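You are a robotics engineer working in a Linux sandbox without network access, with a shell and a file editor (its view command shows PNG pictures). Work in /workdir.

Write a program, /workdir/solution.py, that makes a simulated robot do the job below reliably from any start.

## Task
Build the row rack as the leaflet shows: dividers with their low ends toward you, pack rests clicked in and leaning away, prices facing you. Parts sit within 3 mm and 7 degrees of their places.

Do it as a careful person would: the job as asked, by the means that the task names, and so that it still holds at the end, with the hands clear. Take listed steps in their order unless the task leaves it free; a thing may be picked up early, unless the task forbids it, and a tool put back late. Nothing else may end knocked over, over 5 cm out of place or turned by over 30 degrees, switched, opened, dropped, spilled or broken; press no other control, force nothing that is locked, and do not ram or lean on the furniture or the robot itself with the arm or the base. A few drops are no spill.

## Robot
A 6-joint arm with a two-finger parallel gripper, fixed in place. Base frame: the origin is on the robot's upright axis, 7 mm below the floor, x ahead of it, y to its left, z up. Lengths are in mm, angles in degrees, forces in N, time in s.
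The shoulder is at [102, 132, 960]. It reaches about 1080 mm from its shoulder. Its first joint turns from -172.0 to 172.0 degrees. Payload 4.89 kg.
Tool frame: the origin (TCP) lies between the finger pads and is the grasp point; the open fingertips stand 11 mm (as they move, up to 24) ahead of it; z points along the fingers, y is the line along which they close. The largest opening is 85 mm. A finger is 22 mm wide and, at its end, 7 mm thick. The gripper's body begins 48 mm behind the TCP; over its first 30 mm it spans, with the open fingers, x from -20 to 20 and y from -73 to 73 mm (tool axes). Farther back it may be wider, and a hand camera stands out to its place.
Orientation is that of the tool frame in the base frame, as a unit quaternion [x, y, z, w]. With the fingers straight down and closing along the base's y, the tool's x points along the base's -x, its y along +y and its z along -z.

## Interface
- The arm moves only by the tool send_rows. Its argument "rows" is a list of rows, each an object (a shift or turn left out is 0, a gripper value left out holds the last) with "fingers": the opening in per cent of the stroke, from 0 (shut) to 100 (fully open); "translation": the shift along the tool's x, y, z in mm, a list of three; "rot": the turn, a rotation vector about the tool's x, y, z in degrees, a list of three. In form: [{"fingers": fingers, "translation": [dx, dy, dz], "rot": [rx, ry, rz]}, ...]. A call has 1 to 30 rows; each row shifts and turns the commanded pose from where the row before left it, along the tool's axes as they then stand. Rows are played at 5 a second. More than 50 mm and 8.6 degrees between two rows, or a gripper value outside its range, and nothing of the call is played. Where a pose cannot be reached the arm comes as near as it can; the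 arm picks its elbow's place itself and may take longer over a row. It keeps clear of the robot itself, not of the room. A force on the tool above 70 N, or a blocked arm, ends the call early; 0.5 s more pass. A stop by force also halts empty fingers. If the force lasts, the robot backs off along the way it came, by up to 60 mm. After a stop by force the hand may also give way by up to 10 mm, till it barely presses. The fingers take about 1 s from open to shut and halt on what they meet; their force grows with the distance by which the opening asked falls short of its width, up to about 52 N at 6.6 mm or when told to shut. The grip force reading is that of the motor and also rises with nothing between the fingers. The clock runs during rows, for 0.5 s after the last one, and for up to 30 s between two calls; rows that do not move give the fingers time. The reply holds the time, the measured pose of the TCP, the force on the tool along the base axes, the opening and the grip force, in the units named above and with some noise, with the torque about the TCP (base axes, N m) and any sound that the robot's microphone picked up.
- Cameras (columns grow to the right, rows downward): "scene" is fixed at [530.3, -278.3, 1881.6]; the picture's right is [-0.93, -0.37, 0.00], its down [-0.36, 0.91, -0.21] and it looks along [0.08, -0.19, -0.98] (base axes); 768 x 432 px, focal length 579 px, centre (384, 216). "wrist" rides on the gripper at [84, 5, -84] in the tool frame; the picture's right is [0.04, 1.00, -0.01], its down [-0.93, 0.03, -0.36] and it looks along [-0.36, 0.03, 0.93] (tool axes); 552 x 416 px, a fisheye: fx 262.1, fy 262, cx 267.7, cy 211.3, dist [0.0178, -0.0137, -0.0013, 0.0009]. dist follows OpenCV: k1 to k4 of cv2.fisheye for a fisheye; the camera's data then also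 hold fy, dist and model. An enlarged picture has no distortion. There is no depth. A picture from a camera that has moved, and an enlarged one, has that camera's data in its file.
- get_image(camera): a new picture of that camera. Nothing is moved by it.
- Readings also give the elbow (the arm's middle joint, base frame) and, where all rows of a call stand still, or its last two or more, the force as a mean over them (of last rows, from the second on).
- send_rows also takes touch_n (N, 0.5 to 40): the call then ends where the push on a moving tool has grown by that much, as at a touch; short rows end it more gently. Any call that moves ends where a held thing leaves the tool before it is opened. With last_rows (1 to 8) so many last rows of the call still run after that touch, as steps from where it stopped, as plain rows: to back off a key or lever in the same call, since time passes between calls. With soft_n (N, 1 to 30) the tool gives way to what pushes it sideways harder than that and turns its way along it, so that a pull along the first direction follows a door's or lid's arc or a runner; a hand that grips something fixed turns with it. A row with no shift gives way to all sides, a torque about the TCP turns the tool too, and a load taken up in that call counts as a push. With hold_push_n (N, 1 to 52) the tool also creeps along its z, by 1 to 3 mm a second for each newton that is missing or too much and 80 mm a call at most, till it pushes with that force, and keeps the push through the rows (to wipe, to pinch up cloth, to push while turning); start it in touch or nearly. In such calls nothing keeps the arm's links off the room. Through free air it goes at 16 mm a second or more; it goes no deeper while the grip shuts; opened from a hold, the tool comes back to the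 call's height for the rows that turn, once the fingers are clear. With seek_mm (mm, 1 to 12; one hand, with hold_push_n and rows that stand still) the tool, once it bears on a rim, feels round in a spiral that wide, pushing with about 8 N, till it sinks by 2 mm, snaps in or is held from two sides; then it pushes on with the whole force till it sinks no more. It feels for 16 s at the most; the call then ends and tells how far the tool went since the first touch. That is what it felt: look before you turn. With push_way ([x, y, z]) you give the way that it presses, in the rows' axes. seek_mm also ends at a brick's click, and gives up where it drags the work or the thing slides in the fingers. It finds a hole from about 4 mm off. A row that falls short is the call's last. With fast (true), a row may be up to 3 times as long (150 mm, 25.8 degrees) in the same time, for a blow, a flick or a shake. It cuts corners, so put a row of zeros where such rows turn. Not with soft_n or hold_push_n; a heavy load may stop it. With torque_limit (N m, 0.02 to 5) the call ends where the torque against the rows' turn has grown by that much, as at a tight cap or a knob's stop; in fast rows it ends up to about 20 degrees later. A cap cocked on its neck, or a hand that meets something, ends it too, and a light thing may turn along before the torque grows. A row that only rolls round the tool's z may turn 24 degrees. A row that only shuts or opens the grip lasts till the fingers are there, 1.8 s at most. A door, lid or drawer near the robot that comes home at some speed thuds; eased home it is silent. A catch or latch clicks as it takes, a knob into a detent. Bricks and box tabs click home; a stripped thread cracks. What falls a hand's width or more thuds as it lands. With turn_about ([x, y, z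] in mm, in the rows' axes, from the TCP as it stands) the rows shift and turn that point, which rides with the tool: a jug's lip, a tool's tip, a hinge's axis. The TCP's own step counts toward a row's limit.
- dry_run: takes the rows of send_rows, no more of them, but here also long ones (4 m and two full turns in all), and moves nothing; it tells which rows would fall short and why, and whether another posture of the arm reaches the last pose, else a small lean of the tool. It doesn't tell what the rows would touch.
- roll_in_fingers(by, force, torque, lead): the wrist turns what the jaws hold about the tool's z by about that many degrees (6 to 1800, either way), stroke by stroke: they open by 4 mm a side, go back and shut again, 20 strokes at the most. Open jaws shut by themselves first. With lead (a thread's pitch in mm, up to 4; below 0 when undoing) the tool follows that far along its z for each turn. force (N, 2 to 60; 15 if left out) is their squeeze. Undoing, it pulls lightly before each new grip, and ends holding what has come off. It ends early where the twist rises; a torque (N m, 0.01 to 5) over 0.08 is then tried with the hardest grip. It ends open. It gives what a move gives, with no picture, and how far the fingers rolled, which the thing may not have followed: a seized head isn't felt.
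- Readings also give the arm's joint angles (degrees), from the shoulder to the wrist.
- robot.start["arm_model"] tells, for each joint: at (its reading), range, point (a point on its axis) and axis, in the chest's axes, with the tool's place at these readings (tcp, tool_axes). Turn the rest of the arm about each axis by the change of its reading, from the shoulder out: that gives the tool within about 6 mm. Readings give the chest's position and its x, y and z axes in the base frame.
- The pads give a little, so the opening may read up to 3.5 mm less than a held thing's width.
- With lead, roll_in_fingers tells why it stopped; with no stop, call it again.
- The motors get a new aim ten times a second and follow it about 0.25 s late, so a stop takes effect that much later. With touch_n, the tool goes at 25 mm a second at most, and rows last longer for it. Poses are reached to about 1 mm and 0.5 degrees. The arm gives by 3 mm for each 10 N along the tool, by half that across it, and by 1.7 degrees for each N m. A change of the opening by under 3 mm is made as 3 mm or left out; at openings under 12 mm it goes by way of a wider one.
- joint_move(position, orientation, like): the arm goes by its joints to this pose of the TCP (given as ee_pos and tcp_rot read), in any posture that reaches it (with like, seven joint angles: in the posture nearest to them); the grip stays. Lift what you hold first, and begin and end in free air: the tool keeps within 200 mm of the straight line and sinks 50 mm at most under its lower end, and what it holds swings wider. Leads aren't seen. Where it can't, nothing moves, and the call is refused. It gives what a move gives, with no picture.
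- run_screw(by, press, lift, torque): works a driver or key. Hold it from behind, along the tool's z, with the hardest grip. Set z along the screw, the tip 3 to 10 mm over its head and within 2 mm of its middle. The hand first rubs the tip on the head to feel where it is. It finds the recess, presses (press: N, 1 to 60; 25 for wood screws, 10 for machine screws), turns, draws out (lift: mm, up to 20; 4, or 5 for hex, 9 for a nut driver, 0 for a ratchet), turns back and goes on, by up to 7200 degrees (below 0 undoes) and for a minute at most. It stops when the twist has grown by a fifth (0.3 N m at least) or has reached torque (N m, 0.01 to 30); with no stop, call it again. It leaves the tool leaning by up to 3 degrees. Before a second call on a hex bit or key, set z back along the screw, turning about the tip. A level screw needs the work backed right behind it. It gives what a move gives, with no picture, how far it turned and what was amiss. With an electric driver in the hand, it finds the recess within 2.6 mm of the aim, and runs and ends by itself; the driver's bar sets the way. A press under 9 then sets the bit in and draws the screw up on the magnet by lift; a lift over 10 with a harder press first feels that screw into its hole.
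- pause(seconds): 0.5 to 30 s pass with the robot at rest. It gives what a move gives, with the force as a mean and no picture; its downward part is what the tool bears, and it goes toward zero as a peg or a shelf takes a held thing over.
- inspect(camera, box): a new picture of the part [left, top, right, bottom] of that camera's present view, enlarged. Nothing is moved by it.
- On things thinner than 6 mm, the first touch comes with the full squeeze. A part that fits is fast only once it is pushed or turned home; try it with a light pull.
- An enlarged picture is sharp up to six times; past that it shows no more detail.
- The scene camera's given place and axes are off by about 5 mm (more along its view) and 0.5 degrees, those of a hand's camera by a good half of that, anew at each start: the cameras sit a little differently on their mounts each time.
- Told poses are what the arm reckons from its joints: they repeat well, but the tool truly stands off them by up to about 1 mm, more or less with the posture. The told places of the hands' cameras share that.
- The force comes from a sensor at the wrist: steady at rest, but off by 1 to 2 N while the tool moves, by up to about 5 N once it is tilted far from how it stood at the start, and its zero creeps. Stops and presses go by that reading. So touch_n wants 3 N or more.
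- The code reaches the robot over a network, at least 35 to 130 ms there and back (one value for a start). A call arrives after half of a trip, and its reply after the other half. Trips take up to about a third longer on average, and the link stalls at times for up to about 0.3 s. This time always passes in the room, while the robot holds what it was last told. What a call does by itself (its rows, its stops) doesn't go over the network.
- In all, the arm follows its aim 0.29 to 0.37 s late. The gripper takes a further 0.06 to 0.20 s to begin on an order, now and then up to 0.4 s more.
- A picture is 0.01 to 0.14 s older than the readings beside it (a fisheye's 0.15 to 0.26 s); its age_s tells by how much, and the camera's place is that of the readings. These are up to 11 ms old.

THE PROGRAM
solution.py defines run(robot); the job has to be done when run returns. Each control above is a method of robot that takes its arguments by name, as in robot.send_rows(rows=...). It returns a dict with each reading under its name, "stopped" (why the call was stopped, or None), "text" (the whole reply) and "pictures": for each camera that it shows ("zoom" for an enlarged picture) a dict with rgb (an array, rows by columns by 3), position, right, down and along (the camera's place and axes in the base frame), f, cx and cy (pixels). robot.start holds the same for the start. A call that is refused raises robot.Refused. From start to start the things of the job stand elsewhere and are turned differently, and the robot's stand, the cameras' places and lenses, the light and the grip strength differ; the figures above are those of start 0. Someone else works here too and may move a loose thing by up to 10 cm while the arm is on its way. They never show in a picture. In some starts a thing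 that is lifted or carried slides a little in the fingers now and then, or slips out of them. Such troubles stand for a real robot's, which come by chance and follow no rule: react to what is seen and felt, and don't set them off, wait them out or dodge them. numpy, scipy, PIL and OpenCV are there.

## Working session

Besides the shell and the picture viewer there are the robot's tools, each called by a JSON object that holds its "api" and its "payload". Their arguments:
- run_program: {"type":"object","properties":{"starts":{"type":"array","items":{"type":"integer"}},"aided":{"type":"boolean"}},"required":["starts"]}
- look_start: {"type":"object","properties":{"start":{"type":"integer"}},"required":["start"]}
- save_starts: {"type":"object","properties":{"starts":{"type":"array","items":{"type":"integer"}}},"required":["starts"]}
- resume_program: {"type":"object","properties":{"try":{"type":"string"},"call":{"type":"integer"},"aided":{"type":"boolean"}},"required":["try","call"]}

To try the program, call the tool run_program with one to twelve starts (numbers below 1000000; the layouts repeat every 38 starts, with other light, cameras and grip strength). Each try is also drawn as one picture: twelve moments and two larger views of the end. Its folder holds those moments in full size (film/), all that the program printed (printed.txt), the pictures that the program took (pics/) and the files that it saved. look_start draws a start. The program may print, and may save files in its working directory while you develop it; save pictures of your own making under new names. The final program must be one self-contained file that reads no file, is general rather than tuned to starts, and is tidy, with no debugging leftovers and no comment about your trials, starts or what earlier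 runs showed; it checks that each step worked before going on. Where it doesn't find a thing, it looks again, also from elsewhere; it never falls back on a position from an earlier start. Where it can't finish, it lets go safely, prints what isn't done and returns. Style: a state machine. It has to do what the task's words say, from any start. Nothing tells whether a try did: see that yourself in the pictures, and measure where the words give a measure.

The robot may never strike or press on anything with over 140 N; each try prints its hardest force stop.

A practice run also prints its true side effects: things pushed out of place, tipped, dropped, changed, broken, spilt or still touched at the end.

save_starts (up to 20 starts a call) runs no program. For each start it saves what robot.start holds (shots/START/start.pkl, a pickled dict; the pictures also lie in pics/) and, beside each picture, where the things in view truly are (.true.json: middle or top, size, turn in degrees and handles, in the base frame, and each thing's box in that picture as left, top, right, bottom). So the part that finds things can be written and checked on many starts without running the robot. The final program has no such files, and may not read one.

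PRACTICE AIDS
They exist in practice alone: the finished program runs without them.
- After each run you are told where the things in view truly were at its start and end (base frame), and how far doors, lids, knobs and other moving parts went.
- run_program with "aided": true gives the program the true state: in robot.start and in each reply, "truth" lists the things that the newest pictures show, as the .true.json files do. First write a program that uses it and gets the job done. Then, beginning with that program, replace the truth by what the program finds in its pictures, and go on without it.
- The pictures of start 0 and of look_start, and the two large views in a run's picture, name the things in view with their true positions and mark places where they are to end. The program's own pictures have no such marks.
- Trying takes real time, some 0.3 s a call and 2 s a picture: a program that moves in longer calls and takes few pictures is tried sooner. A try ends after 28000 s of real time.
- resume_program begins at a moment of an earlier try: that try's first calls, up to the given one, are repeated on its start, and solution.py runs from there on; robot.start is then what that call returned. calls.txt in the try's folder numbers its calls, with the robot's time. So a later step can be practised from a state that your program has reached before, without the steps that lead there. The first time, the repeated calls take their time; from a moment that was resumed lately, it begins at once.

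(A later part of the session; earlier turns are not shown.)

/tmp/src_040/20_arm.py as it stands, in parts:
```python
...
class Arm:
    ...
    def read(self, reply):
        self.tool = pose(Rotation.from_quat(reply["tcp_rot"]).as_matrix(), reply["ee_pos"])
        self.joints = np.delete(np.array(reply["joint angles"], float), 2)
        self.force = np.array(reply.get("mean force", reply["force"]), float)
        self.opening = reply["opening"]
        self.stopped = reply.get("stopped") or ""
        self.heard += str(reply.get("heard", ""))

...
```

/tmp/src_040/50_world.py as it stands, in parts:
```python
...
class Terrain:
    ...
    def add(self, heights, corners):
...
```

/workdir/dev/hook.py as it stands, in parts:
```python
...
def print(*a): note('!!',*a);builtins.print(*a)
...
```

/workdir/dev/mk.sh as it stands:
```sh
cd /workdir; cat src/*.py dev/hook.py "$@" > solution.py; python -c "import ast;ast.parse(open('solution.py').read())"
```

```bash
cd /workdir && sh dev/mk.sh; for r in 041_start114028 041_start114031 041_start114022 041_start114013; do echo $r; grep -v dry runs/$r/trace.txt | grep -E "match|plan|off place|!!|click|lower" | awk 'NR<=4 || $1>160' | cut -c1-100 | sed 's/  */ /g' | paste - - | head -28; done
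```

```text
041_start114028
 144.0 match 0.88 [2, 4, 6, 8] [-255.3 -61. -13.3 0. -0.1 -90. ] vs guess [-0.3 -0.2 0.	 144.0 match 0.80 [2, 4, 6, 8] [-191.6 -55.6 -17.3 0.8 -2.3 -89.9] vs guess [-5.7 16.4 -2.
 144.0 match 0.84 [2, 4, 6, 8] [207.5 -61.5 -13.4 0.2 0.9 -90.2] vs guess [ 0.2 -0.4 0.8 3.6	 144.0 match 0.86 [2, 4, 6, 8] [254.5 -62. -13.2 -0. 0.7 -90.4] vs guess [ 0.7 -0.7 0.9 3.5
 185.0 match 0.91 [59, 60, 61] [-320.2 84.4 -5.5 109.3 -15.7 -11.4] vs guess [ 0.5 0.5 -1.	 185.0 plan 6 grip 28 w 33 cost 13 tilt 41 -> stop [ 50. -238. -26.] tilt 69 1.1s
 210.1 lower True [ 0.1 -0.4 -0.3 -0. 0.1 -0.1]	 226.3 match 0.38 [64, 65, 66] [ 30.3 -232.5 -24.3 7. 2.5 92.3] vs guess [ 5. 19.6 1.
 254.5 match 0.84 [67, 70, 73] [ 36.5 -236.9 -11. -68.2 -69.5 70.2] vs guess [-3.7 0. 0.	 254.5 match 0.64 [67, 70, 73] [ 34.9 -237.3 -6.4 83.5 -82.9 -59. ] vs guess [ 4.1 -0.4 0.
 254.5 match 0.54 [67, 70, 73] [ 36.2 -238.3 -13.5 121.5 0.2 -130.9] vs guess [ 4.4 2.2 0.	 254.5 match 0.53 [67, 70, 73] [ 36.7 -238.4 -9.6 -0.4 -84.5 4. ] vs guess [-0.5 0.5 -1.
 254.5 match 0.40 [67, 70, 73] [ -48.5 -235.2 -10.7 72.4 84.5 51. ] vs guess [ 2.5 -5.6 	 254.5 match 0.44 [67, 70, 73] [ -44. -236.2 -16.7 -78.5 58.2 -81.6] vs guess [ -1.5 5.7 
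 254.5 match 0.65 [67, 70, 73] [ 39.6 -237.4 -6.4 82.1 -81.4 -59.9] vs guess [ 1.1 1.9 6.	 254.5 match 0.51 [67, 70, 73] [ 30. -237.4 -5.3 85.3 -84.2 -57.8] vs guess [ 1.3 -2.1 -7.
 254.5 match 0.84 [67, 70, 73] [ 36.5 -236.9 -11. -68.2 -69.5 70.2] vs guess [ 3.7 13.7	 254.5 match 0.84 [67, 70, 73] [ 36.5 -236.9 -11. -68.2 -69.4 70.3] vs guess [ 3.5 9.9
 254.5 match 0.40 [67, 70, 73] [ 123.5 -61.3 -40. -8.3 18.8 -130.4] vs guess [ 22.1 22.3 	 293.1 match 0.91 [76, 77, 78] [ 36. -237.3 -10.9 -68.6 -70. 69.3] vs guess [-0.4 -0.1 0.
 293.1 off place [ 0.5 13.5 14.8 -90. -0.9 0. ]	 293.1 plan 8 grip 438 w 33 cost 16 tilt 55 -> home [100. 18. -10.] tilt 35 0.5s
 336.2 lower True [-0.3 0.2 2.1 -0.1 -0. -0.1]	 343.3 click True
 358.4 match 0.90 [82, 83, 84] [100.2 17.9 -9.8 0.2 0.3 1.7] vs guess [-0.2 0.2 -0.5 0.3	 358.4 off place [-0.3 0.6 0. 0.2 0.2 1.8]
 371.2 match 0.91 [85, 86, 87] [ 181.8 -200.4 -1.4 94.7 77.4 72.8] vs guess [-1.2 -0.4 -0.	 371.2 plan 8 grip 190 w 33 cost 30 tilt 50 -> stop [ 50. -238. -26.] tilt 61 1.0s
 398.1 lower True [ 0.2 -0.6 -0. -0. 0. 0.2]	 413.9 match 0.94 [90, 91, 92] [ 50. -237.5 -25.9 0.3 0. 89.8] vs guess [ 0.1 0.1 -0.
 413.9 off place [ 0.3 -0.4 -0.2 0.2 -0.2 -0.2]	 413.9 plan 0 grip 612 w 33 cost 0 tilt 0 -> home [ 0. 18. -10.] tilt 0 0.4s
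 436.8 lower True [-0.1 0.4 1.6 0.2 -0.1 0.3]	 446.3 click True
 457.9 match 0.93 [96, 97, 98] [-0. 18.1 -9.5 -0.1 0.2 1. ] vs guess [-0.4 -0.4 0.4 -0.4 0.3 	 457.9 off place [-0.3 0.9 0.2 -0.1 0.2 1.1]
 468.8 match 0.88 [99, 100, 101] [292.5 8. 2.7 77.5 -92.3 -65.6] vs guess [ 0.1 -0.5 -0.8 -0	 468.8 plan 8 grip 196 w 33 cost 22 tilt 16 -> stop [ 13. -238. -6.] tilt 16 6.1s
 501.8 lower True [ 0.4 0.2 -0.5 -0. -0. -0. ]	 514.0 match 0.86 [104, 105, 106] [ 12.6 -237.5 -5. 83.2 84.4 58.7] vs guess [-0.1 0.6 
 514.0 off place [ 0.3 0.8 -0.6 0.3 0.5 -0.5]	 514.0 plan 5 grip 26 w 33 cost 10 tilt 33 -> stop [ 50. -238. -26.] tilt 77 1.0s
 540.4 lower True [-0.1 -0.2 0. -0.1 0. 0.1]	 556.8 match 0.89 [109, 110, 111] [ 49.3 -237.9 -25.7 -0.1 -0.1 -89. ] vs guess [ 0.3 -0. 
 556.8 off place [ 0.2 -0.2 0. -0.1 -0.1 1. ]	 556.8 plan 0 grip 612 w 33 cost 0 tilt 0 -> home [-100. 18. -10.] tilt 0 0.3s
 579.1 lower True [ 0.1 0.7 1.7 0.1 0.2 -0.3]	 585.2 click True
 597.2 match 0.95 [115, 116, 117] [-100. 19.2 -9.3 0.1 0. 0.5] vs guess [ 0.5 -0.3 	 597.2 off place [-0.2 0.3 0.3 0.1 -0. 0.7]
 597.2 !! Not fitted: divider, divider, divider, divider, fence, fence, fence	
041_start114031
 144.9 match 0.88 [2, 4, 6, 8] [-256.9 -61.5 -13.4 -0.1 0.4 -90.1] vs guess [-0.2 -0.1 0.	 144.9 match 0.83 [2, 4, 6, 8] [-208.5 -61.3 -13.3 0.4 -0.3 -89.7] vs guess [-0.4 0.8 1.
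 144.9 match 0.94 [2, 4, 6, 8] [209.5 -62. -13.6 0.1 0.2 -89.9] vs guess [0.3 0.2 0.7 3.9 0.2	 144.9 match 0.92 [2, 4, 6, 8] [257.4 -62.2 -13.9 0.1 -0.2 -90.1] vs guess [ 0.5 0.5 0.4 4.2
 186.9 match 0.88 [59, 60, 61] [ 302. -205. -5.3 88.6 -76.5 -55. ] vs guess [ 0.4 0.8 0.	 186.9 plan 7 grip 190 w 34 cost 29 tilt 48 -> stop [ 50. -239. -26.] tilt 61 1.1s
 214.5 lower True [-0.3 1. -0.4 -0.1 0. 0.1]	 229.9 match 0.88 [64, 65, 66] [ 51.3 -238.8 -25.8 -0.4 0.1 -89. ] vs guess [-0.3 0.5 0.
 229.9 off place [-0.6 1.5 0.1 -0.3 -0.2 1. ]	 229.9 plan 0 grip 620 w 34 cost 0 tilt 0 -> home [101. 18. -10.] tilt 0 0.6s
 254.2 lower True [-0.5 0.4 1.6 -0.2 -0.1 0.1]	 261.8 click True
 274.0 match 0.91 [70, 71, 72] [100.3 17.7 -9.1 -0.5 0.8 1.6] vs guess [-0.6 -0.7 0.6 -0.4	 274.0 off place [-0.9 -0.2 0.7 -0.5 0.8 1.5]
 285.1 match 0.90 [73, 74, 75] [ 283.4 36.4 3.4 5.7 -144.9 -102.2] vs guess [ 0. 0.3 -1.	 285.1 plan 0 grip 296 w 34 cost 14 tilt 0 -> stop [ 13. -239. -6.] tilt 0 9.3s
 321.2 lower True [-0.4 1.1 0.3 -0.1 0.2 -0.1]	 334.2 match 0.91 [78, 79, 80] [ 13.7 -239.7 -5.6 83.4 83.8 58.9] vs guess [ 0.1 -0.5 0.
 334.2 off place [-0.3 0.7 0.5 -0. 0.2 -0.1]	 334.2 plan 5 grip 26 w 34 cost 10 tilt 32 -> stop [ 50. -239. -26.] tilt 77 1.1s
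 360.3 lower True [-0.2 0.1 -0.1 -0. 0.2 -0. ]	 375.8 match 0.85 [83, 84, 85] [ 50.5 -238.7 -25.4 -0.1 -0.2 -90.1] vs guess [-0.5 0.6 0.
 375.8 off place [-0.7 0.7 0.5 0.1 -0.2 -0.1]	 375.8 plan 0 grip 620 w 34 cost 0 tilt 0 -> home [ 0. 18. -10.] tilt 0 0.4s
 401.6 lower True [-0. 0.8 1.9 0.2 0.1 0.1]	 409.2 click True
 421.8 match 0.92 [89, 90, 91] [ 0.3 18.9 -9.6 -0.2 0. 0.2] vs guess [ 0.7 -0.2 -0.7 -0.5 -0.2 	 421.8 off place [ 0. 0.3 0.1 -0.2 -0.1 0.1]
 433.7 match 0.91 [92, 93, 94] [-172.7 69.8 0.7 92.2 -28.8 -25.7] vs guess [-0. 0.8 -1.	 433.7 plan 3 grip 96 w 34 cost 14 tilt 18 -> stop [ 50. -239. -26.] tilt 77 0.8s
 460.9 lower True [-0.4 -0.1 -0.3 -0. -0.1 -0.1]	 476.9 match 0.84 [97, 98, 99] [ 50. -238.2 -25.7 0.2 0.2 -90.5] vs guess [-0.8 0.2 0.
 476.9 off place [-1.2 0.1 0.3 -0. 0.2 -0.5]	 476.9 plan 0 grip 620 w 34 cost 0 tilt 0 -> home [-101. 18. -10.] tilt 0 0.3s
 522.0 lower True [-1.1 0.9 1.8 -0.3 -0.8 -0.2]	 531.5 click True
 543.9 match 0.89 [103, 104, 105] [-101.5 19.1 -9.8 -0.3 0. -0.2] vs guess [-0.1 -0.2 	 543.9 off place [-0.2 0.6 -0.1 -0.4 -0.1 -0.1]
 543.9 !! Not fitted: divider, divider, divider, divider, fence, fence, fence	
041_start114022
 137.1 match 0.83 [2, 4, 6, 8] [-252.6 -59.7 -13.4 1.2 0.2 -90.2] vs guess [-1. -0. 0.	 137.1 match 0.81 [2, 4, 6, 8] [-207.4 -60.8 -13.6 -0.7 0.8 -90.3] vs guess [ 0.1 -1.6 0.
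 137.1 match 0.81 [2, 4, 6, 8] [208.1 -59.8 -14.9 0.8 0.1 -89.6] vs guess [-0.9 2.3 -0.7 4.5	 137.1 match 0.85 [2, 4, 6, 8] [254.8 -60.3 -15.1 0.4 0.2 -89.6] vs guess [-0.4 2.2 -0.9 4.1
 178.1 match 0.89 [59, 60, 61] [324.1 157.2 -6.5 88.7 -74.8 -52.6] vs guess [ 0.1 1.4 -1.1 0.2	 178.1 plan 10 grip 26 w 33 cost 11 tilt 32 -> stop [ 49. -235. -26.] tilt 77 1.2s
 208.3 lower True [ 0.6 -0.8 -1.8 -0.2 -0.1 0.2]	 223.1 match 0.94 [64, 65, 66] [ 49.2 -234.5 -27.2 -0. 0.2 90.1] vs guess [ 0.3 0.6 0.
 223.1 off place [ 0.9 -0.2 -1.7 0.1 0.1 0.1]	 223.1 plan 0 grip 612 w 33 cost 0 tilt 0 -> home [ 99. 18. -10.] tilt 0 0.5s
 253.2 lower True [ 0.3 1.5 0.1 -0. 0. 0.1]	 258.8 click True
 270.7 match 0.90 [70, 71, 72] [100.1 19.7 -10.6 -0.1 -0.1 -0.5] vs guess [-0.5 -0. 0.1 -0.2	 270.7 off place [-0.1 0.6 -0.8 -0.2 -0.2 -0.7]
 282.8 match 0.85 [73, 74, 75] [345.5 -79.7 -7.4 95.6 -43.6 -40.5] vs guess [-0.1 1. -0.3 0. 	 282.8 plan 1 grip 20 w 33 cost 3 tilt 4 -> stop [ 85. -235. -6.] tilt 8 12.5s
 317.7 lower True [-0.5 -0.7 0.2 0.1 0. 0.1]	 330.2 match 0.95 [78, 79, 80] [ 86. -235.2 -6.6 83.3 -83.6 -59.1] vs guess [ 0.3 -0.2 -0.
 330.2 off place [-0.2 -0.9 -0.4 -0.2 -0.2 0. ]	 330.2 plan 5 grip 26 w 33 cost 11 tilt 32 -> stop [ 49. -235. -26.] tilt 77 1.1s
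 355.8 lower True [ 0.4 -0.1 -2.3 0. 0.1 0.1]	 370.3 match 0.93 [83, 84, 85] [ 48.9 -234.7 -27.2 -0.2 -0.1 90.3] vs guess [ 0.3 0.3 0.
 370.3 off place [ 0.7 0.2 -1.7 -0.2 0. 0.3]	 370.3 plan 0 grip 612 w 33 cost 0 tilt 0 -> home [ 0. 18. -10.] tilt 0 0.3s
 397.6 lower True [ 0.6 1.8 0.3 0.2 0. -0.2]	 401.9 click True
 413.8 match 0.92 [89, 90, 91] [ 0.5 19.3 -11.2 -0.3 -0. -0.1] vs guess [-0.2 -0.6 -0.1 -0.7	 413.8 off place [-0.2 0.9 -1.4 -0.5 -0. 0. ]
 426.4 match 0.84 [92, 93, 94] [-297.2 47.8 3.2 31.2 -140.5 -86.2] vs guess [ 1.5 0.2 1.	 426.4 plan 0 grip 17 w 33 cost 2 tilt 1 -> stop [ 85. -235. -6.] tilt 8 5.9s
 460.2 lower True [-0.5 -0.7 0. 0.1 -0.3 0.1]	 471.7 match 0.90 [97, 98, 99] [ 84.9 -235.4 -6.8 83.3 -83.7 -59.1] vs guess [ 0.4 -0. 0.
 471.7 off place [-0. -0.7 0.8 -0.1 -0.3 0.1]	 471.7 plan 5 grip 26 w 33 cost 11 tilt 32 -> stop [ 49. -235. -26.] tilt 77 0.9s
 503.5 lower True [-0.6 -0.2 -0.9 -0.1 -0.1 -0. ]	 518.3 match 0.94 [102, 103, 104] [ 49.2 -235.5 -27. 0.1 0.1 90.4] vs guess [ 0.5 0. 
 518.3 off place [-0.1 -0.2 -1.5 0.1 0. 0.4]	 518.3 plan 0 grip 612 w 33 cost 0 tilt 0 -> home [-99. 18. -10.] tilt 0 0.3s
 545.0 lower True [-0.4 0.6 0.3 0.3 -0. -0.1]	 552.3 click True
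 565.0 match 0.91 [108, 109, 110] [-99.5 19. -11.1 -0.3 0.2 0.5] vs guess [-0.1 -0.2 -0.2 -	 565.0 off place [-0.5 1.2 -1.1 -0.5 0.2 0.5]
 565.0 !! Not fitted: divider, divider, divider, divider, fence, fence, fence	
041_start114013
 136.6 match 0.89 [2, 4, 6, 8] [-268.9 -64.8 -14.2 -0.1 0. -89.9] vs guess [ 0.1 0.1 0.	 136.6 match 0.89 [2, 4, 6, 8] [-219.4 -64.7 -13.9 -0.2 0.3 -90.1] vs guess [ 0.1 -0.2 1.
 136.6 match 0.86 [2, 4, 6, 8] [219.1 -64.7 -13.9 0.2 -0.2 -90. ] vs guess [ 0.1 -0.2 1. 4.2	 136.6 match 0.90 [2, 4, 6, 8] [268.8 -64.7 -13.8 0.3 0. -90. ] vs guess [-0. -0.3 1.1 4.2
 176.3 match 0.94 [59, 60, 61] [ 235.4 -230.5 -5.3 61. 105.4 88.3] vs guess [ 0.9 1.2 -0.	 176.3 plan 13 grip 197 w 35 cost 33 tilt 50 -> stop [ 52. -251. -27.] tilt 53 1.2s
 203.0 lower True [-0. 0.8 0.4 0.2 -0. -0.1]	 216.3 match 0.17 [64, 65, 66] [ 70.8 -260.5 -19.7 6.3 -4.1 -125. ] vs guess [-0.8 20.2 7.
 241.5 match 0.80 [67, 70, 73] [ 64.6 -257.6 -11. -51.5 90.5 -90.9] vs guess [ 1. -0.5 -2.	 241.5 match 0.64 [67, 70, 73] [ 63.3 -257.4 -7.7 95.8 54.8 41.9] vs guess [ 0.6 -1.3 0.
 241.5 match 0.54 [67, 70, 73] [ 63.6 -259.9 -13.9 108.5 -24.7 113. ] vs guess [-4.3 -0.1 -0.	 241.5 match 0.48 [67, 70, 73] [ 69. -249.7 -18.8 41.2 73. -41.5] vs guess [ 9.3 1.7 -0.
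 241.5 match 0.79 [67, 70, 73] [ 64.7 -257.6 -11. -51.3 90.6 -90.5] vs guess [-5.2 -0.5 8.	 241.5 match 0.62 [67, 70, 73] [ 63. -257.6 -6.2 96.6 56.1 41.3] vs guess [ -6. -3.6 -
 241.5 match 0.47 [67, 70, 73] [ 140. -300.5 -21.3 -82.8 -31.7 68.8] vs guess [ 0.8 9.7 2.	 241.5 match 0.52 [67, 70, 73] [ 65.1 -257. -13.3 17.3 87.7 -30.3] vs guess [ 3.8 -0.2 -2.
 241.5 match 0.80 [67, 70, 73] [ 64.7 -257.6 -11. -51.2 90.7 -90.4] vs guess [ 8.8 17.3	 241.5 match 0.57 [67, 70, 73] [ 135. -298.7 -35.5 -50.3 -29.1 54.7] vs guess [-7.4 1.7 3.
 241.5 match 0.22 [67, 70, 73] [ 91.4 93. 12. 9. -86. 24.8] vs guess [ 28.4 -27.6 -38.6 	 279.2 match 0.94 [76, 77, 78] [ 64.8 -257.5 -11. -52.4 90.4 -90.9] vs guess [-0.2 -0. 0.
 279.2 off place [ -0.4 14.3 16.2 -89.7 -0.2 0. ]	 279.2 plan 8 grip 458 w 35 cost 13 tilt 55 -> home [ 0. 19. -10.] tilt 35 0.6s
 305.0 !! PUT: the part slipped out of the fingers	 314.3 match 0.18 [80, 81, 82] [-7.4 20.7 -4.7 -3.9 1.6 0.7] vs guess [-7.2 1.2 5.9 -3.8 1.6 
 336.6 match 0.79 [83, 86, 89] [-43.9 25.6 17.4 22.1 -87.1 21.4] vs guess [-0.1 4.4 2.6 5.6	 336.6 match 0.60 [83, 86, 89] [ -40.7 21.1 18.4 123.2 8.3 -122.3] vs guess [-0.9 1.4 -4.
 336.6 match 0.48 [83, 86, 89] [-33.7 29. 10.9 -64.6 -79.6 82.9] vs guess [ 1.6 4.5 -1.1 -0.4	 336.6 match 0.61 [83, 86, 89] [ -38.4 23.1 16.3 117.8 7.7 -123.2] vs guess [ 1.1 -2. 4.
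 336.6 match 0.50 [83, 86, 89] [-45.1 24.5 17.4 -41.1 -90.1 73.7] vs guess [ 3. -2. -0.9 	 336.6 match 0.77 [83, 86, 89] [-44. 24.8 18.6 21.8 -89.2 20.5] vs guess [ 1.2 2. -8.9 4.7
 336.6 match 0.49 [83, 86, 89] [-33.5 28.6 17.3 80.6 -80.1 -43.4] vs guess [-1.2 -4.5 -2.2 -0.6	 336.6 match 0.41 [83, 86, 89] [-121.8 -1. 16.9 -113.6 -25.7 -113.9] vs guess [-0.5 -2.2 2.
 336.6 match 0.79 [83, 86, 89] [-43.9 25.6 17.4 22.1 -87.1 21.4] vs guess [-6.5 1.5 -1.9 0.9	 336.6 match 0.20 [83, 86, 89] [298.2 -61.9 53.8 5. -77.3 2.8] vs guess [-6.2 44.3 26.7 31.4
 336.6 match 0.48 [83, 86, 89] [-83.5 26.1 -13.9 34.8 -5.1 -3.6] vs guess [-18.3 -37.1 45.4 -	 376.7 match 0.93 [92, 93, 94] [-43.8 25.5 18.1 21.7 -87.8 21.9] vs guess [ 0.7 -0.1 -0.1 -0. 
 376.7 plan 7 grip 688 w 21 cost 40 tilt 48 -> home [-106. 19. -10.] tilt 43 0.4s	 421.3 lower True [-0.3 1.3 1.7 -0. -0. -0. ]
 430.1 click True	 443.0 match 0.93 [100, 101, 102] [-105.9 20.1 -9.7 0. 0.2 -0.1] vs guess [ 0.9 -0.5 
 443.0 off place [ 0.1 0.7 0.8 0.1 0.3 -0.1]	 459.6 match 0.83 [103, 104, 105] [285.2 91.7 3.9 107.9 26.5 18.5] vs guess [-0.8 0.8 -0.1 
 459.6 plan 10 grip 175 w 35 cost 19 tilt 31 -> stop [ 14. -251. -6.] tilt 32 5.7s	 492.4 !! PUT: the part slipped out of the fingers
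 500.7 match 0.26 [107, 108, 109] [ -2.3 -244.6 -10.9 72.9 66. 64.3] vs guess [ 6.2 -9.	 527.9 match 0.81 [110, 113, 116] [ 28.8 -251.8 -12.2 -78.2 -51.2 52.6] vs guess [-4.1 0.6 
 527.9 match 0.70 [110, 113, 116] [ 27.5 -251.8 -8.3 65.9 -102.4 -73.3] vs guess [ 3.5 -1.3 	 527.9 match 0.57 [110, 113, 116] [ 28.8 -252.5 -13.9 -113.2 36.2 123. ] vs guess [ 4.3 -1.2 
 527.9 match 0.52 [110, 113, 116] [ 30.3 -249.4 -14.4 -16.4 -89.6 -12.8] vs guess [-4.8 2.1 	 527.9 match 0.67 [110, 113, 116] [ 26.6 -251.7 -6.1 66.8 -104.2 -71.9] vs guess [ 2.4 -3.
 527.9 match 0.44 [110, 113, 116] [ -56.4 -214.5 -14. -58.3 83.1 -90.7] vs guess [-0.5 2.4 	 527.9 match 0.47 [110, 113, 116] [ 33.3 -241.1 -18.7 8. -80.6 0.6] vs guess [-9.1 1. 
 527.9 match 0.56 [110, 113, 116] [ 18.6 -249.7 -14. -82.7 -43.8 56.1] vs guess [ 2.4 2.5 	 527.9 match 0.81 [110, 113, 116] [ 28. -252.1 -11.4 -79.8 -50.6 52.4] vs guess [ 2.3 2
 527.9 match 0.81 [110, 113, 116] [ 28.8 -251.9 -12.2 -78.3 -51.1 52.7] vs guess [-1.5 -1. 	 527.9 match 0.69 [110, 113, 116] [ 48.5 73.9 -12.8 -77.7 -36.6 70.2] vs guess [ 12.7 -1.5 -24.
```

```bash
cd /workdir && grep -c -E "stop \[ *[0-9]+\. -2[0-9]+\. +-2[67]\.\]" runs/041_*/trace.txt; grep -A14 -E "stop \[ *[0-9]+\. -2[0-9]+\. +-2[67]\.\]" runs/041_start114013/trace.txt | grep -E "plan|off place" | cut -c1-100; grep "off place" runs/041_start114013/trace.txt; cat src/10_geom.py src/20_arm.py src/66_clutter.py
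```

```text
runs/041_start114013/trace.txt:2
runs/041_start114022/trace.txt:3
runs/041_start114028/trace.txt:3
runs/041_start114031/trace.txt:3
 176.3   plan 13 grip 197 w 35 cost 33 tilt 50 -> stop [  52. -251.  -27.] tilt 53 1.2s
 688.2   plan 5 grip 26 w 35 cost 8 tilt 32 -> stop [  52. -251.  -27.] tilt 77 0.8s
 279.2   off place [ -0.4  14.3  16.2 -89.7  -0.2   0. ]
 443.0   off place [ 0.1  0.7  0.8  0.1  0.3 -0.1]
 566.8   off place [ -1.    1.1  15.3 156.8   6.   32.5]
 632.2   off place [ 0.1  0.4  0.5 -0.1 -0.  -0.1]
 688.2   off place [ 0.8  0.8 -0.1 -0.2 -0.2  0.2]
 727.9   off place [ 0.3 -0.5  0.5  0.3  0.3  0. ]
 782.1   off place [ 0.1  0.7  0.6 -0.1  0.3  0.6]
import collections
import contextlib
import enum
import functools
import heapq
import itertools

import cv2
import numpy as np
from scipy import ndimage
from scipy.optimize import least_squares
from scipy.spatial import ConvexHull, KDTree
from scipy.spatial.transform import Rotation

X, Y, Z = np.eye(3)


class Trouble(Exception):
    """A step did not work out."""


class Blocked(Trouble):
    """No grip gets a part home from where it is."""


class Stuck(Trouble):
    """There is no clear way for the arm."""


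class Dropped(Trouble):
    """The part is no longer between the fingers."""


# --------------------------------------------------------------------------- poses (4 x 4, mm and degrees)

def unit(v):
    v = np.asarray(v, float)
    return v / np.maximum(np.linalg.norm(v, axis=-1, keepdims=True), 1e-9)


def dot(a, b):
    return (a * b).sum(axis=-1)


def ramp(value, zero, one):
    return np.clip((value - zero) / (one - zero), 0, 1)


def pose(rotation=None, position=(0, 0, 0)):
    T = np.eye(4)
    if rotation is not None:
        T[:3, :3] = rotation
    T[:3, 3] = position
    return T


def frame(x, z, position=(0, 0, 0)):
    return pose(np.column_stack([x, np.cross(z, x), z]), position)


def shift(x=0.0, y=0.0, z=0.0):
    return pose(None, (x, y, z))


def turn(rotvec):
    return pose(cv2.Rodrigues(np.radians(np.asarray(rotvec, float)))[0])


def turn_about(rotvec, point):
    return shift(*point) @ turn(rotvec) @ inverse(shift(*point))


def half_turn(axis, point):
    return turn_about(180 * unit(axis), point)


def rotvec_of(T):
    return Rotation.from_matrix(T[:3, :3]).as_rotvec(degrees=True)


def twist(six):
    """The pose made of a shift (first three values) and a rotation vector (next three)."""
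    return shift(*six[:3]) @ turn(six[3:6])


def inverse(T):
    return np.linalg.inv(T)


def apply(T, points):
    """Points moved by one pose, or by each of a stack of poses."""
    moved = np.asarray(points, float) @ np.swapaxes(T[..., :3, :3], -1, -2)
    return moved + (T[:, None, :3, 3] if T.ndim == 3 and moved.ndim == 3 else T[..., :3, 3])


def gap(A, B):
    """Distance and angle between two poses."""
    D = inverse(A) @ B
    return np.linalg.norm(D[:3, 3]), np.degrees(np.arccos(np.clip((np.trace(D) - 2) / 2, -1, 1)))


def blend(A, B, share):
    T = A @ turn(share * rotvec_of(inverse(A) @ B))
    T[:3, 3] = A[:3, 3] + share * (B[:3, 3] - A[:3, 3])
    return T


def heading(v):
    return np.degrees(np.arctan2(v[1], v[0]))


def levelled(T):
    return shift(*T[:3, 3]) @ turn(Z * heading(T[:3, 0]))


def angle_between(a, b):
    return np.degrees(np.arccos(np.clip(dot(unit(a), unit(b)), -1, 1)))


def grid(x, y, z):
    return np.array(list(itertools.product(x, y, z)), float)


def disc(radius, step):
    """Level offsets within a radius."""
    steps = np.arange(-(radius // step), radius // step + 1) * step
    offsets = grid(steps, steps, [0])
    return offsets[np.linalg.norm(offsets, axis=1) <= radius]


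# --------------------------------------------------------------------------- shapes

def block(cx, cy, length, width, z):
    return grid((cx - length / 2, cx + length / 2), (cy - width / 2, cy + width / 2), z)


def rim(cx, cy, length, width, z):
    return block(cx, cy, length, width, (z,))[[0, 1, 3, 2]]


def rounded(corners):
    """Outline of a convex polygon given as (x, y, corner radius)."""
    corners = np.array(corners, float)
    outline = []
    for i, (x, y, radius) in enumerate(corners):
        here = np.array([x, y])
        a, b = unit(corners[i - 1, :2] - here), unit(corners[(i + 1) % len(corners), :2] - here)
        half = np.arccos(a @ b) / 2
        centre = here + unit(a + b) * radius / np.sin(half)
        first, last = (here + d * radius / np.tan(half) - centre for d in (a, b))
        outline += [centre + radius * unit(first + t * (last - first)) for t in np.linspace(0, 1, 5 if radius else 1)]
    return np.array(outline)


class Shape:
    """Convex solids with holes in their tops, and points along the edges that a camera can make out."""

    def __init__(self, solids, rims=(), spacing=3.0, scale=1.0):
        self.scale = scale
        self.solids = [scale * np.asarray(solid, float) for solid in solids]
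        self.rims = [scale * loop for loop in rims]
        self.corners = np.vstack(self.solids)
        self.middle = (self.corners.min(axis=0) + self.corners.max(axis=0)) / 2
        self.radius = np.linalg.norm(self.corners - self.middle, axis=1).max()
        self.planes, edges = [], []
        for solid in self.solids:
            hull = ConvexHull(solid)
            self.planes.append(np.unique(hull.equations.round(5), axis=0))
            for i, j in ((i, j) for i, row in enumerate(hull.neighbors) for j in row if j > i):
                first, second = hull.equations[i, :3], hull.equations[j, :3]
                if first @ second < 0.9999:
                    a, b = np.intersect1d(hull.simplices[i], hull.simplices[j])
                    edges.append((solid[a], solid[b], first, second))
        for loop in self.rims:
            edges += [(a, b, Z, unit(np.cross(b - a, Z))) for a, b in zip(loop, np.roll(loop, -1, axis=0))]
        rows = []
        for a, b, first, second in edges:
            count = int(round(np.linalg.norm(b - a) / spacing))
            rows += [(a + (b - a) * (i + 0.5) / count, unit(b - a), first, second) for i in range(count)]
        self.points, self.tangents, self.side_a, self.side_b = (np.array(column) for column in zip(*rows))
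        self.sharp = dot(self.side_a, self.side_b) < 0.85
        self.on_top = np.maximum(self.side_a[:, 2], self.side_b[:, 2]) > 0.999

    def distance(self, points):
        """About how far points (in the shape's frame) lie outside the shape; negative inside."""
        return np.min([(points @ p[:, :3].T + p[:, 3]).max(axis=-1) for p in self.planes], axis=0)

    def hides(self, eye, points, grow=-0.15):
        """Which points (in the shape's frame) the shape hides from the eye."""
        hidden = False
        for planes in self.planes:
            start = points @ planes[:, :3].T + planes[:, 3] - grow
            slope = (eye - points) @ planes[:, :3].T + 1e-9
            cross = -start / slope
            enter = np.where(slope < 0, cross, 0).max(axis=-1, initial=0)
            leave = np.where(slope > 0, cross, 1).min(axis=-1)
            hidden = hidden | ((enter < leave) & (leave < 1))
        return hidden

    def salience(self, eye):
        """How well each edge point shows from the eye: 1 on an outline, less on a crease, 0 if hidden."""
        sight = unit(eye - self.points)
        a, b = dot(sight, self.side_a), dot(sight, self.side_b)
        shown = (np.maximum(a, b) > 0) & ~self.hides(eye, self.points)
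        return shown * np.where(np.minimum(a, b) < 0, 1.0, 0.4 * self.sharp)


class Thing:
    """A shape at a pose."""

    def __init__(self, shape, T):
        self.shape, self.T = shape, T

    @property
    def middle(self):
        return apply(self.T, self.shape.middle)

    @property
    def corners(self):
        return apply(self.T, self.shape.corners)

    def hides(self, eye, points, grow=0.3):
        eye, points = (apply(inverse(self.T), p) for p in (eye, points))
        near = np.linalg.norm(np.cross(unit(points - eye), self.shape.middle - eye), axis=-1) < self.shape.radius + grow
        if near.any():
            near[near] = self.shape.hides(eye, points[near], grow)
        return near


# --------------------------------------------------------------------------- the arm and the hand

STROKE = 85.0                 # largest opening of the fingers
PAD = 22.0                    # width of a finger
CLEARANCE = 12.0              # how much wider than a part the fingers are opened
ROW_MM, ROW_DEG = 40.0, 7.5   # longest step of one row
LINK_RADIUS = 62.0            # spheres of this size wrap the forearm and the wrist
STAND = (92, 215, -174)       # the front top corner of the robot's stand, from its first joint
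GIVE = (0.2, 0.2, 0.45)       # how far the arm gives along the tool's axes, in mm for each newton
STILL = {"translation": [0, 0, 0]}


class Kinematics:
    """Closed-form kinematics of the six-joint arm, elbow up, for stacks of poses; lengths from the arm model."""

    def __init__(self, start):
        model = start["arm_model"]
        points = np.delete(np.array(model["point"], float), 2, axis=0) + start["chest position"]
        axes = unit(np.delete(np.array(model["axis"], float), 2, axis=0))
        tcp = np.array(model["tcp"]) + start["chest position"]
        self.origin = points[0]
        self.upper, self.fore = (np.linalg.norm(np.cross(points[i + 1] - points[i], axes[1])) for i in (1, 2))
        self.side = (points[4] - self.origin) @ axes[1]
        self.link = abs((tcp - points[4]) @ axes[4])
        self.tool = (tcp - points[4]) @ axes[5]
        self.low, self.high = np.delete(np.array(model["range"], float), 2, axis=0).T + [[2.5], [-2.5]]
        self.low[::2], self.high[::2] = (-102, 14, 18), (102, 157, 162)   # facing ahead, neither stretched nor folded

    @staticmethod
    def _axes(q1, pitch):
        out = np.cos(q1)[:, None] * X + np.sin(q1)[:, None] * Y
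        return out, np.cross(Z, out), out * np.cos(pitch)[:, None] - Z * np.sin(pitch)[:, None]

    def _links(self, q):
        q1, q2, q3, q4 = np.radians(q[:, :4]).T
        out, across, link = self._axes(q1, q2 + q3 - q4)
        elbow = self.origin + self.upper * (out * np.sin(q2)[:, None] + Z * np.cos(q2)[:, None])
        wrist = elbow + self.fore * (out * np.sin(q2 + q3)[:, None] + Z * np.cos(q2 + q3)[:, None])
        return elbow, wrist, across, link

    def forward(self, q):
        _, wrist, across, link = self._links(q)
        q5, q6 = np.radians(q[:, 4:]).T[..., None]
        z = across * np.cos(q5) - np.cross(link, across) * np.sin(q5)
        x = -link * np.cos(q6) - np.cross(z, link) * np.sin(q6)
        tcp = wrist + self.side * across + self.link * link + self.tool * z
        return np.array([frame(*row) for row in zip(x, z, tcp)])

    def solve(self, poses):
        """Joint angles for tool poses, and the degrees left to the nearest limit (negative: out of reach)."""
        x, y, z, tcp = np.moveaxis(poses[:, :3], 2, 0)
        centre = tcp - self.tool * z - self.origin
        radius = np.maximum(np.hypot(centre[:, 0], centre[:, 1]), self.side)
        q1 = np.arctan2(centre[:, 1], centre[:, 0]) - np.arcsin(self.side / radius)
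        pitch = np.arctan2(-z[:, 0] * np.cos(q1) - z[:, 1] * np.sin(q1), -z[:, 2])
        out, across, link = self._axes(q1, pitch)
        wrist = centre - self.link * link - self.side * across
        far, up = dot(wrist, out), wrist[:, 2]
        bend = np.clip((far ** 2 + up ** 2 - self.upper ** 2 - self.fore ** 2) / (2 * self.upper * self.fore), -1, 1)
        q3 = np.arccos(bend)
        q2 = np.arctan2(far, up) - np.arctan2(self.fore * np.sin(q3), self.upper + self.fore * bend)
        q5, q6 = np.arccos(np.clip(dot(z, across), -1, 1)), np.arctan2(dot(y, link), -dot(x, link))
        q = np.degrees(np.column_stack([q1, q2, q3, q2 + q3 - pitch, q5, q6]))
        off_stand = [np.linalg.norm(np.maximum(np.column_stack([p[:, 0], np.abs(p[:, 1]), p[:, 2]]) - STAND, 0), axis=1)
                     for p in (wrist, centre, tcp - self.origin)]
        off_forearm = np.maximum(225 - q[:, 3], 138 - q[:, 4])
        off_wrist = 144 + 20 * np.sin(q6 - np.radians(53)) ** 2 - q[:, 4]
        off_body = np.minimum(np.min(off_stand, axis=0) - 88, far - 160) / 3
        return q, np.min([*(q - self.low).T, *(self.high - q).T, off_forearm, off_wrist, off_body], axis=0)

    def spheres(self, q):
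        """Centres of the spheres along the forearm and the wrist."""
        elbow, wrist, across, link = self._links(q)
        centres = [elbow + t * (wrist - elbow) for t in np.linspace(0, 1, 7)]
        centres += [wrist + 0.5 * self.side * across]
        centres += [wrist + self.side * across + t * self.link * link for t in (0, 0.5, 1)]
        return np.stack(centres, axis=1)


def tip_ahead(opening):
    """How far the fingertips stand ahead of the TCP."""
    return np.sqrt(57.15 ** 2 - (opening / 2 - 5.3) ** 2) - 32.6


class Hand:
    """The gripper's outline in the tool frame, with the fingers anywhere between two openings."""

    def __init__(self, camera, narrow, wide):
        def fingers(profile):
            return [[(s * x, side * (opening / 2 + y), tip_ahead(opening) - back)
                     for opening in (narrow, wide) for x, y, back in profile for s in (-1, 1)] for side in (-1, 1)]

        pads = fingers([(11, 0, 0), (11, 7, 0), (11, 0, 38), (11, 7, 38)])
        backs = fingers([(7.5, 7, 5), (7.5, 13, 11), (7.5, 7, 50), (7.5, 31, 45), (7.5, 33, 52)])
        links = fingers([(19.5, 0, 41), (19.5, 5, 37), (19.5, 13, 38), (13.5, 32, 45), (19.5, 0, 52)])
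        links = [np.vstack([link, grid((-19.5, 19.5), (side * 8, side * 68), [-85])])
                 for link, side in zip(links, (-1, 1))]
        ring = np.radians(np.arange(0, 360, 22.5))
        body = [[(r * np.cos(a), r * np.sin(a), z) for a in ring for r, z in ((43, -80), (43, -190), (46, -290))],
                np.vstack([block(0, 0, 60, 50, [-48]), block(0, 0, 86, 70, [-56, -80])]),
                grid((-55, -30), (-14, 14), (-115, -74)),
                grid((30, camera[0] + 24), (camera[1] - 17, camera[1] + 17), (camera[2] - 30, camera[2] + 9))]
        self.shape = Shape(pads + backs + links + body, spacing=50)
        near, far = Shape(pads + backs, spacing=4), Shape(links + body, spacing=14)
        self.finger_points, self.body_points = (np.vstack([s.points, s.corners]) for s in (near, far))


class Arm:
    """Sends the tool along poses and keeps the newest readings."""

    def __init__(self, robot):
        self.robot = robot
        self.kinematics = Kinematics(robot.start)
        self.heard = ""
        self.read(robot.start)
        self.aim, self.doubt = self.tool, 0.0   # the commanded pose, and how little it is to be trusted
        self.bad_poses = []                     # where the hand has failed to take or to put a part
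        self.camera = inverse(self.tool) @ camera_pose(robot.start["pictures"]["wrist"])
        self._hand = functools.lru_cache(None)(functools.partial(Hand, self.camera[:3, 3]))

    def hand(self, narrow, wide=None):
        return self._hand(round(narrow), round(narrow if wide is None else wide))

    def read(self, reply):
        self.tool = pose(Rotation.from_quat(reply["tcp_rot"]).as_matrix(), reply["ee_pos"])
        self.joints = np.delete(np.array(reply["joint angles"], float), 2)
        self.force = np.array(reply.get("mean force", reply["force"]), float)
        self.opening = reply["opening"]
        self.stopped = reply.get("stopped") or ""
        self.heard += str(reply.get("heard", ""))

    def send(self, rows, **options):
        try:
            reply = self.robot.send_rows(rows=rows, **options)
        except self.robot.Refused as refusal:
            raise Trouble(f"a move was refused ({refusal})") from refusal
        self.read(reply)
        if self.stopped or "hold_push_n" in options or "out of reach" in reply["text"]:
            self.aim, self.doubt = self.tool, 1.0
        if "left the tool" in self.stopped:
            raise Dropped("the part slipped out of the fingers")
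        if "out of reach" in reply["text"] and "hold_push_n" not in options:
            raise Trouble("the arm fell short of its aim")
        if self.stopped and not options:
            raise Trouble(f"the arm was {self.stopped}")

    def rows(self, poses):
        steps = [inverse(before) @ after for before, after in zip([self.aim, *poses], poses)]
        return [{"translation": step[:3, 3].tolist(), "rot": rotvec_of(step).tolist()} for step in steps]

    def can_follow(self, poses):
        return "fall short" not in self.robot.dry_run(rows=self.rows(poses[::-1 - len(poses) // 30][::-1]))["text"]

    def follow(self, poses, opening=None, settle=2, **options):
        """Passes through the poses, one row each, and tells whether a touch ended the move."""
        rows = self.rows(poses)
        if opening is not None:
            rows[0]["fingers"] = 100 * min(opening / STROKE, 1.0)
        rows += [STILL] * settle
        for i in range(0, len(rows), 30):
            self.send(rows[i:i + 30], **options)
            if self.stopped:
                return True
            self.aim = poses[:i + 30][-1]
        return False

    def steps(self, start, end, mm=ROW_MM):
        distance, angle = gap(start, end)
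        count = int(max(distance / mm, angle / ROW_DEG)) + 1
        return [blend(start, end, (i + 1) / count) for i in range(count)]

    def line(self, T, mm=15.0, **options):
        return self.follow(self.steps(self.aim, T, mm), **options)

    def nudge(self, offset, mm=15.0, **options):
        return self.line(shift(*offset) @ self.aim, mm, **options)

    def push(self, way, newtons, **options):
        self.send([STILL] * 5, hold_push_n=newtons, push_way=(way @ self.tool[:3, :3]).tolist(), **options)

    def ease(self, free):
        """Backs off till the force is about the one read in free air."""
        for _ in range(4):
            if np.linalg.norm(self.force - free) > 2.5:
                self.nudge(self.tool[:3, :3] @ (GIVE * ((self.force - free) @ self.tool[:3, :3])))

    def settle_aim(self):
        """In free air the tool stands where it is commanded, so its readings correct a doubtful aim."""
        self.aim = blend(self.aim, self.tool, self.doubt)
        self.doubt /= 1 + self.doubt

    def grip(self, opening):
        self.send([{"fingers": 100 * min(opening / STROKE, 1.0)}])


def neighbours(points, among, radius):
    return KDTree(among).query_ball_point(points, radius, return_length=True)


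def triangulate(world, first, *others):
    """Points over the table, at the heights at which a picture's detail agrees with pictures from a little apart."""
    def blur(image, sigma):
        return cv2.GaussianBlur(image, (0, 0), sigma)

    heights = world.on_board(0, 0, TABLE_TOP)[2, 3] + np.arange(-12, 180, 3)
    detail, *beside = (blur(view.tone, 1.0) - blur(view.tone, 3.0) for view in (first, *others))
    square, size = np.float32(first.centre + block(0, 0, 100, 100, [0])[:, :2]), tuple(first.size.tolist())
    best, least, rival, below = np.full((4, *size[::-1]), np.inf, np.float32)
    recent = collections.deque()
    for height in heights:
        cost = 0
        for view, image in zip(others, beside):
            warp = cv2.getPerspectiveTransform(np.float32(view.project(onto_level(first, square, height))), square)
            cost += cv2.transform(np.square(cv2.warpPerspective(image, warp, size) - detail), np.ones((1, 3)))
        cost = blur(cost, 2)
        recent.append(cost)
        if len(recent) > 6:   # the best height's rival is the best of those that are six steps or more off it
            below = np.minimum(below, recent.popleft())
        rival = np.where(cost < least, below, np.where(height - best > 17, np.minimum(rival, cost), rival))
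        best[cost < least], least = height, np.minimum(least, cost)
    sure = (least < 0.4 * blur(dot(detail, detail), 2)) & (rival > 2.2 * least + 0.008)
    slope = cv2.morphologyEx(blur(first.tone, 1.0), cv2.MORPH_GRADIENT, np.ones((3, 3))).sum(axis=2)
    sure &= slope > 0.7 * cv2.dilate(slope, np.ones((17, 17)))   # only the edge itself that made the match
    points = onto_level(first, np.argwhere(sure)[:, ::-1], best[sure, None])
    return points[first.shows(points) & (neighbours(points, points, 7) > 9)]


def unexplained(world, points):
    """The points that stand proud of all known things."""
    return points[Terrain(world.board.T, TABLE_TOP * world.scale, world.things()).above(points, BODY_LEVEL) > 7]


def clutter_in(world, reliefs):
    """Points on unknown things: those that reliefs agree on, or that only few show against the bare table, or near by."""
    reliefs = [Relief(view, unexplained(world, points)) for view, points in reliefs]
    points = np.vstack([some for _, some in reliefs])
    agreeing = sum(neighbours(points, some, 9) > 2 for _, some in reliefs)
    showing = sum(view.shows(points) for view, _ in reliefs)
    bare = np.concatenate([view.shows(5 * some - 4 * view.eye, world.things()) for view, some in reliefs])
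    real = (agreeing > 1 + (showing > 6)) | (bare & (showing < 3))
    for _ in range(3):
        real = neighbours(points, points[real], 18) > 0
    return points[real]
```

```bash
cd /workdir && python - <<'E'
s=open('src/10_geom.py').read()
if not s.startswith('"""'):
    open('src/10_geom.py','w').write('''"""Builds the row rack as its leaflet shows: pack rests, then dividers, then price fences.

Things are found by fitting edge models to pictures from several sides, and all else on the table is mapped by stereo.
Each part is measured, taken, lowered into its hole by touch and measured again; a part that is lost is looked for.
The state machine that does so is the class Builder at the end of the file.
"""
'''+s)
s=open('src/66_clutter.py').read()
if '# ---' not in s:
    open('src/66_clutter.py','w').write(s.replace('\n\ndef neighbours','\n\n# '+'-'*75+' what else stands on the table\n\ndef neighbours',1))
E
cat src/*.py > /tmp/plain.py; python -m pyflakes /tmp/plain.py 2>&1 | head; awk 'length>120' /tmp/plain.py | wc -l;  awk 'length>120{print FILENAME":"FNR": "length": "$0}' src/*.py; python - <<'E'
import ast,re,collections
s=open('/tmp/plain.py').read();t=ast.parse(s);c=collections.Counter(re.findall(r'\w+',s))
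names=set()
for n in ast.walk(t):
    if isinstance(n,(ast.FunctionDef,ast.ClassDef)): names.add(n.name)
    if isinstance(n,ast.Name) and isinstance(n.ctx,ast.Store): names.add(n.id)
    if isinstance(n,ast.Attribute) and isinstance(n.ctx,ast.Store): names.add(n.attr)
    if isinstance(n,ast.alias): names.add(n.asname or n.name)
    if isinstance(n,ast.FunctionDef):
        used={m.id for m in ast.walk(n) if isinstance(m,ast.Name) and isinstance(m.ctx,ast.Load)}
        un=[a.arg for a in n.args.args if a.arg not in used]+[m.id for m in ast.walk(n) if isinstance(m,ast.Name) and isinstance(m.ctx,ast.Store) and m.id not in used and m.id!='_']
        if un: print(n.name,un)
print([n for n in names if c[n]<2])
E
```

```text
python3.13: No module named pyflakes
17
src/40_kit.py:72: 125:     return lambda rgb: ramp(np.abs(np.angle(chroma(rgb) / colour, deg=True)), 48, 18) * ramp(np.abs(chroma(rgb)), 0.15, 0.35)
src/40_kit.py:85: 125:         self.grips, self.widths, self.costs, self.by_edges = np.zeros((0, 4, 4)), np.zeros(0), np.zeros(0), np.zeros(0, bool)
src/50_world.py:150: 122:             return self.kinematics.forward(np.linspace(*self.kinematics.solve(np.array([start, end]))[0], count) - raised)
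src/50_world.py:166: 123:         """Clear ways up, across and down from one pose to another: those with ample room first, and of them the lowest."""
src/50_world.py:211: 121:         """Brings the wrist camera before a point: from a new side, near the tool pose like, or before a plate's face."""
src/60_survey.py:71: 122:         placed = [(view, apply(base @ twist(x), points * (1 + x[6])), uv) for view, points, uv in filter(None, sightings)]
src/60_survey.py:108: 126:         mover.look_at(world.base.middle, distance, like=from_above(world, world.base.middle, distance, first_yaw + yaw, lean))
src/66_clutter.py:43: 122:     """Points on unknown things: those that reliefs agree on, or that only few show against the bare table, or near by."""
src/70_plan.py:44: 124:         groups = [[Place(board, (*at, HOLDER_TOP - SLOT_DEPTH), flip, SLOT_DEPTH) for at in REST_HOLDERS for flip in flips],
src/70_plan.py:105: 123:     """A part's empty homes, the nearest first; but the socket that the most grips reach is kept for the last pack rest."""
src/70_plan.py:135: 123:     takes = np.array([grip_costs(arm, terrain, kind, part.T, (kind.widths < 2 * PLATE) | (lean == 0), lean) + 8 * abs(lean)
src/80_handle.py:67: 123:                       for x in (-100, 50, 200) for z in (60, 100, 150) for yaw in range(0, 360, 15) for lean in (-50, 50)])
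src/85_room.py:32: 122:     """Where pressing fingertips can slide a lying part, the nearest first: the effort, the part's pose, the tool's track.
src/90_job.py:73: 122:             self.part.haunts = [T for T in (self.match.T, self.hop.place.T) if np.hypot(*(T - self.arm.tool)[:2, 3]) < 70]
src/90_job.py:100: 122:         self.part = min(left, key=lambda part: (part.blocked > 2, steps.index(part.kind), part.blocked > 1), default=None)
src/90_job.py:122: 122:         if part.last_spot is not None and self.check(candidates_near(self.mover, self.eyes, part, part.last_spot)) > SEEN:
src/90_job.py:139: 121:         if gap(home.T, part.T)[0] < 15 and track_host(views, self.mover, world.base, 12) and sits_in(part, part.T, home):
steps ['self']
['on_base', 'judge', 'rethink', 'finish', 'stock', 'withdraw', 'locate', 'plan']
```

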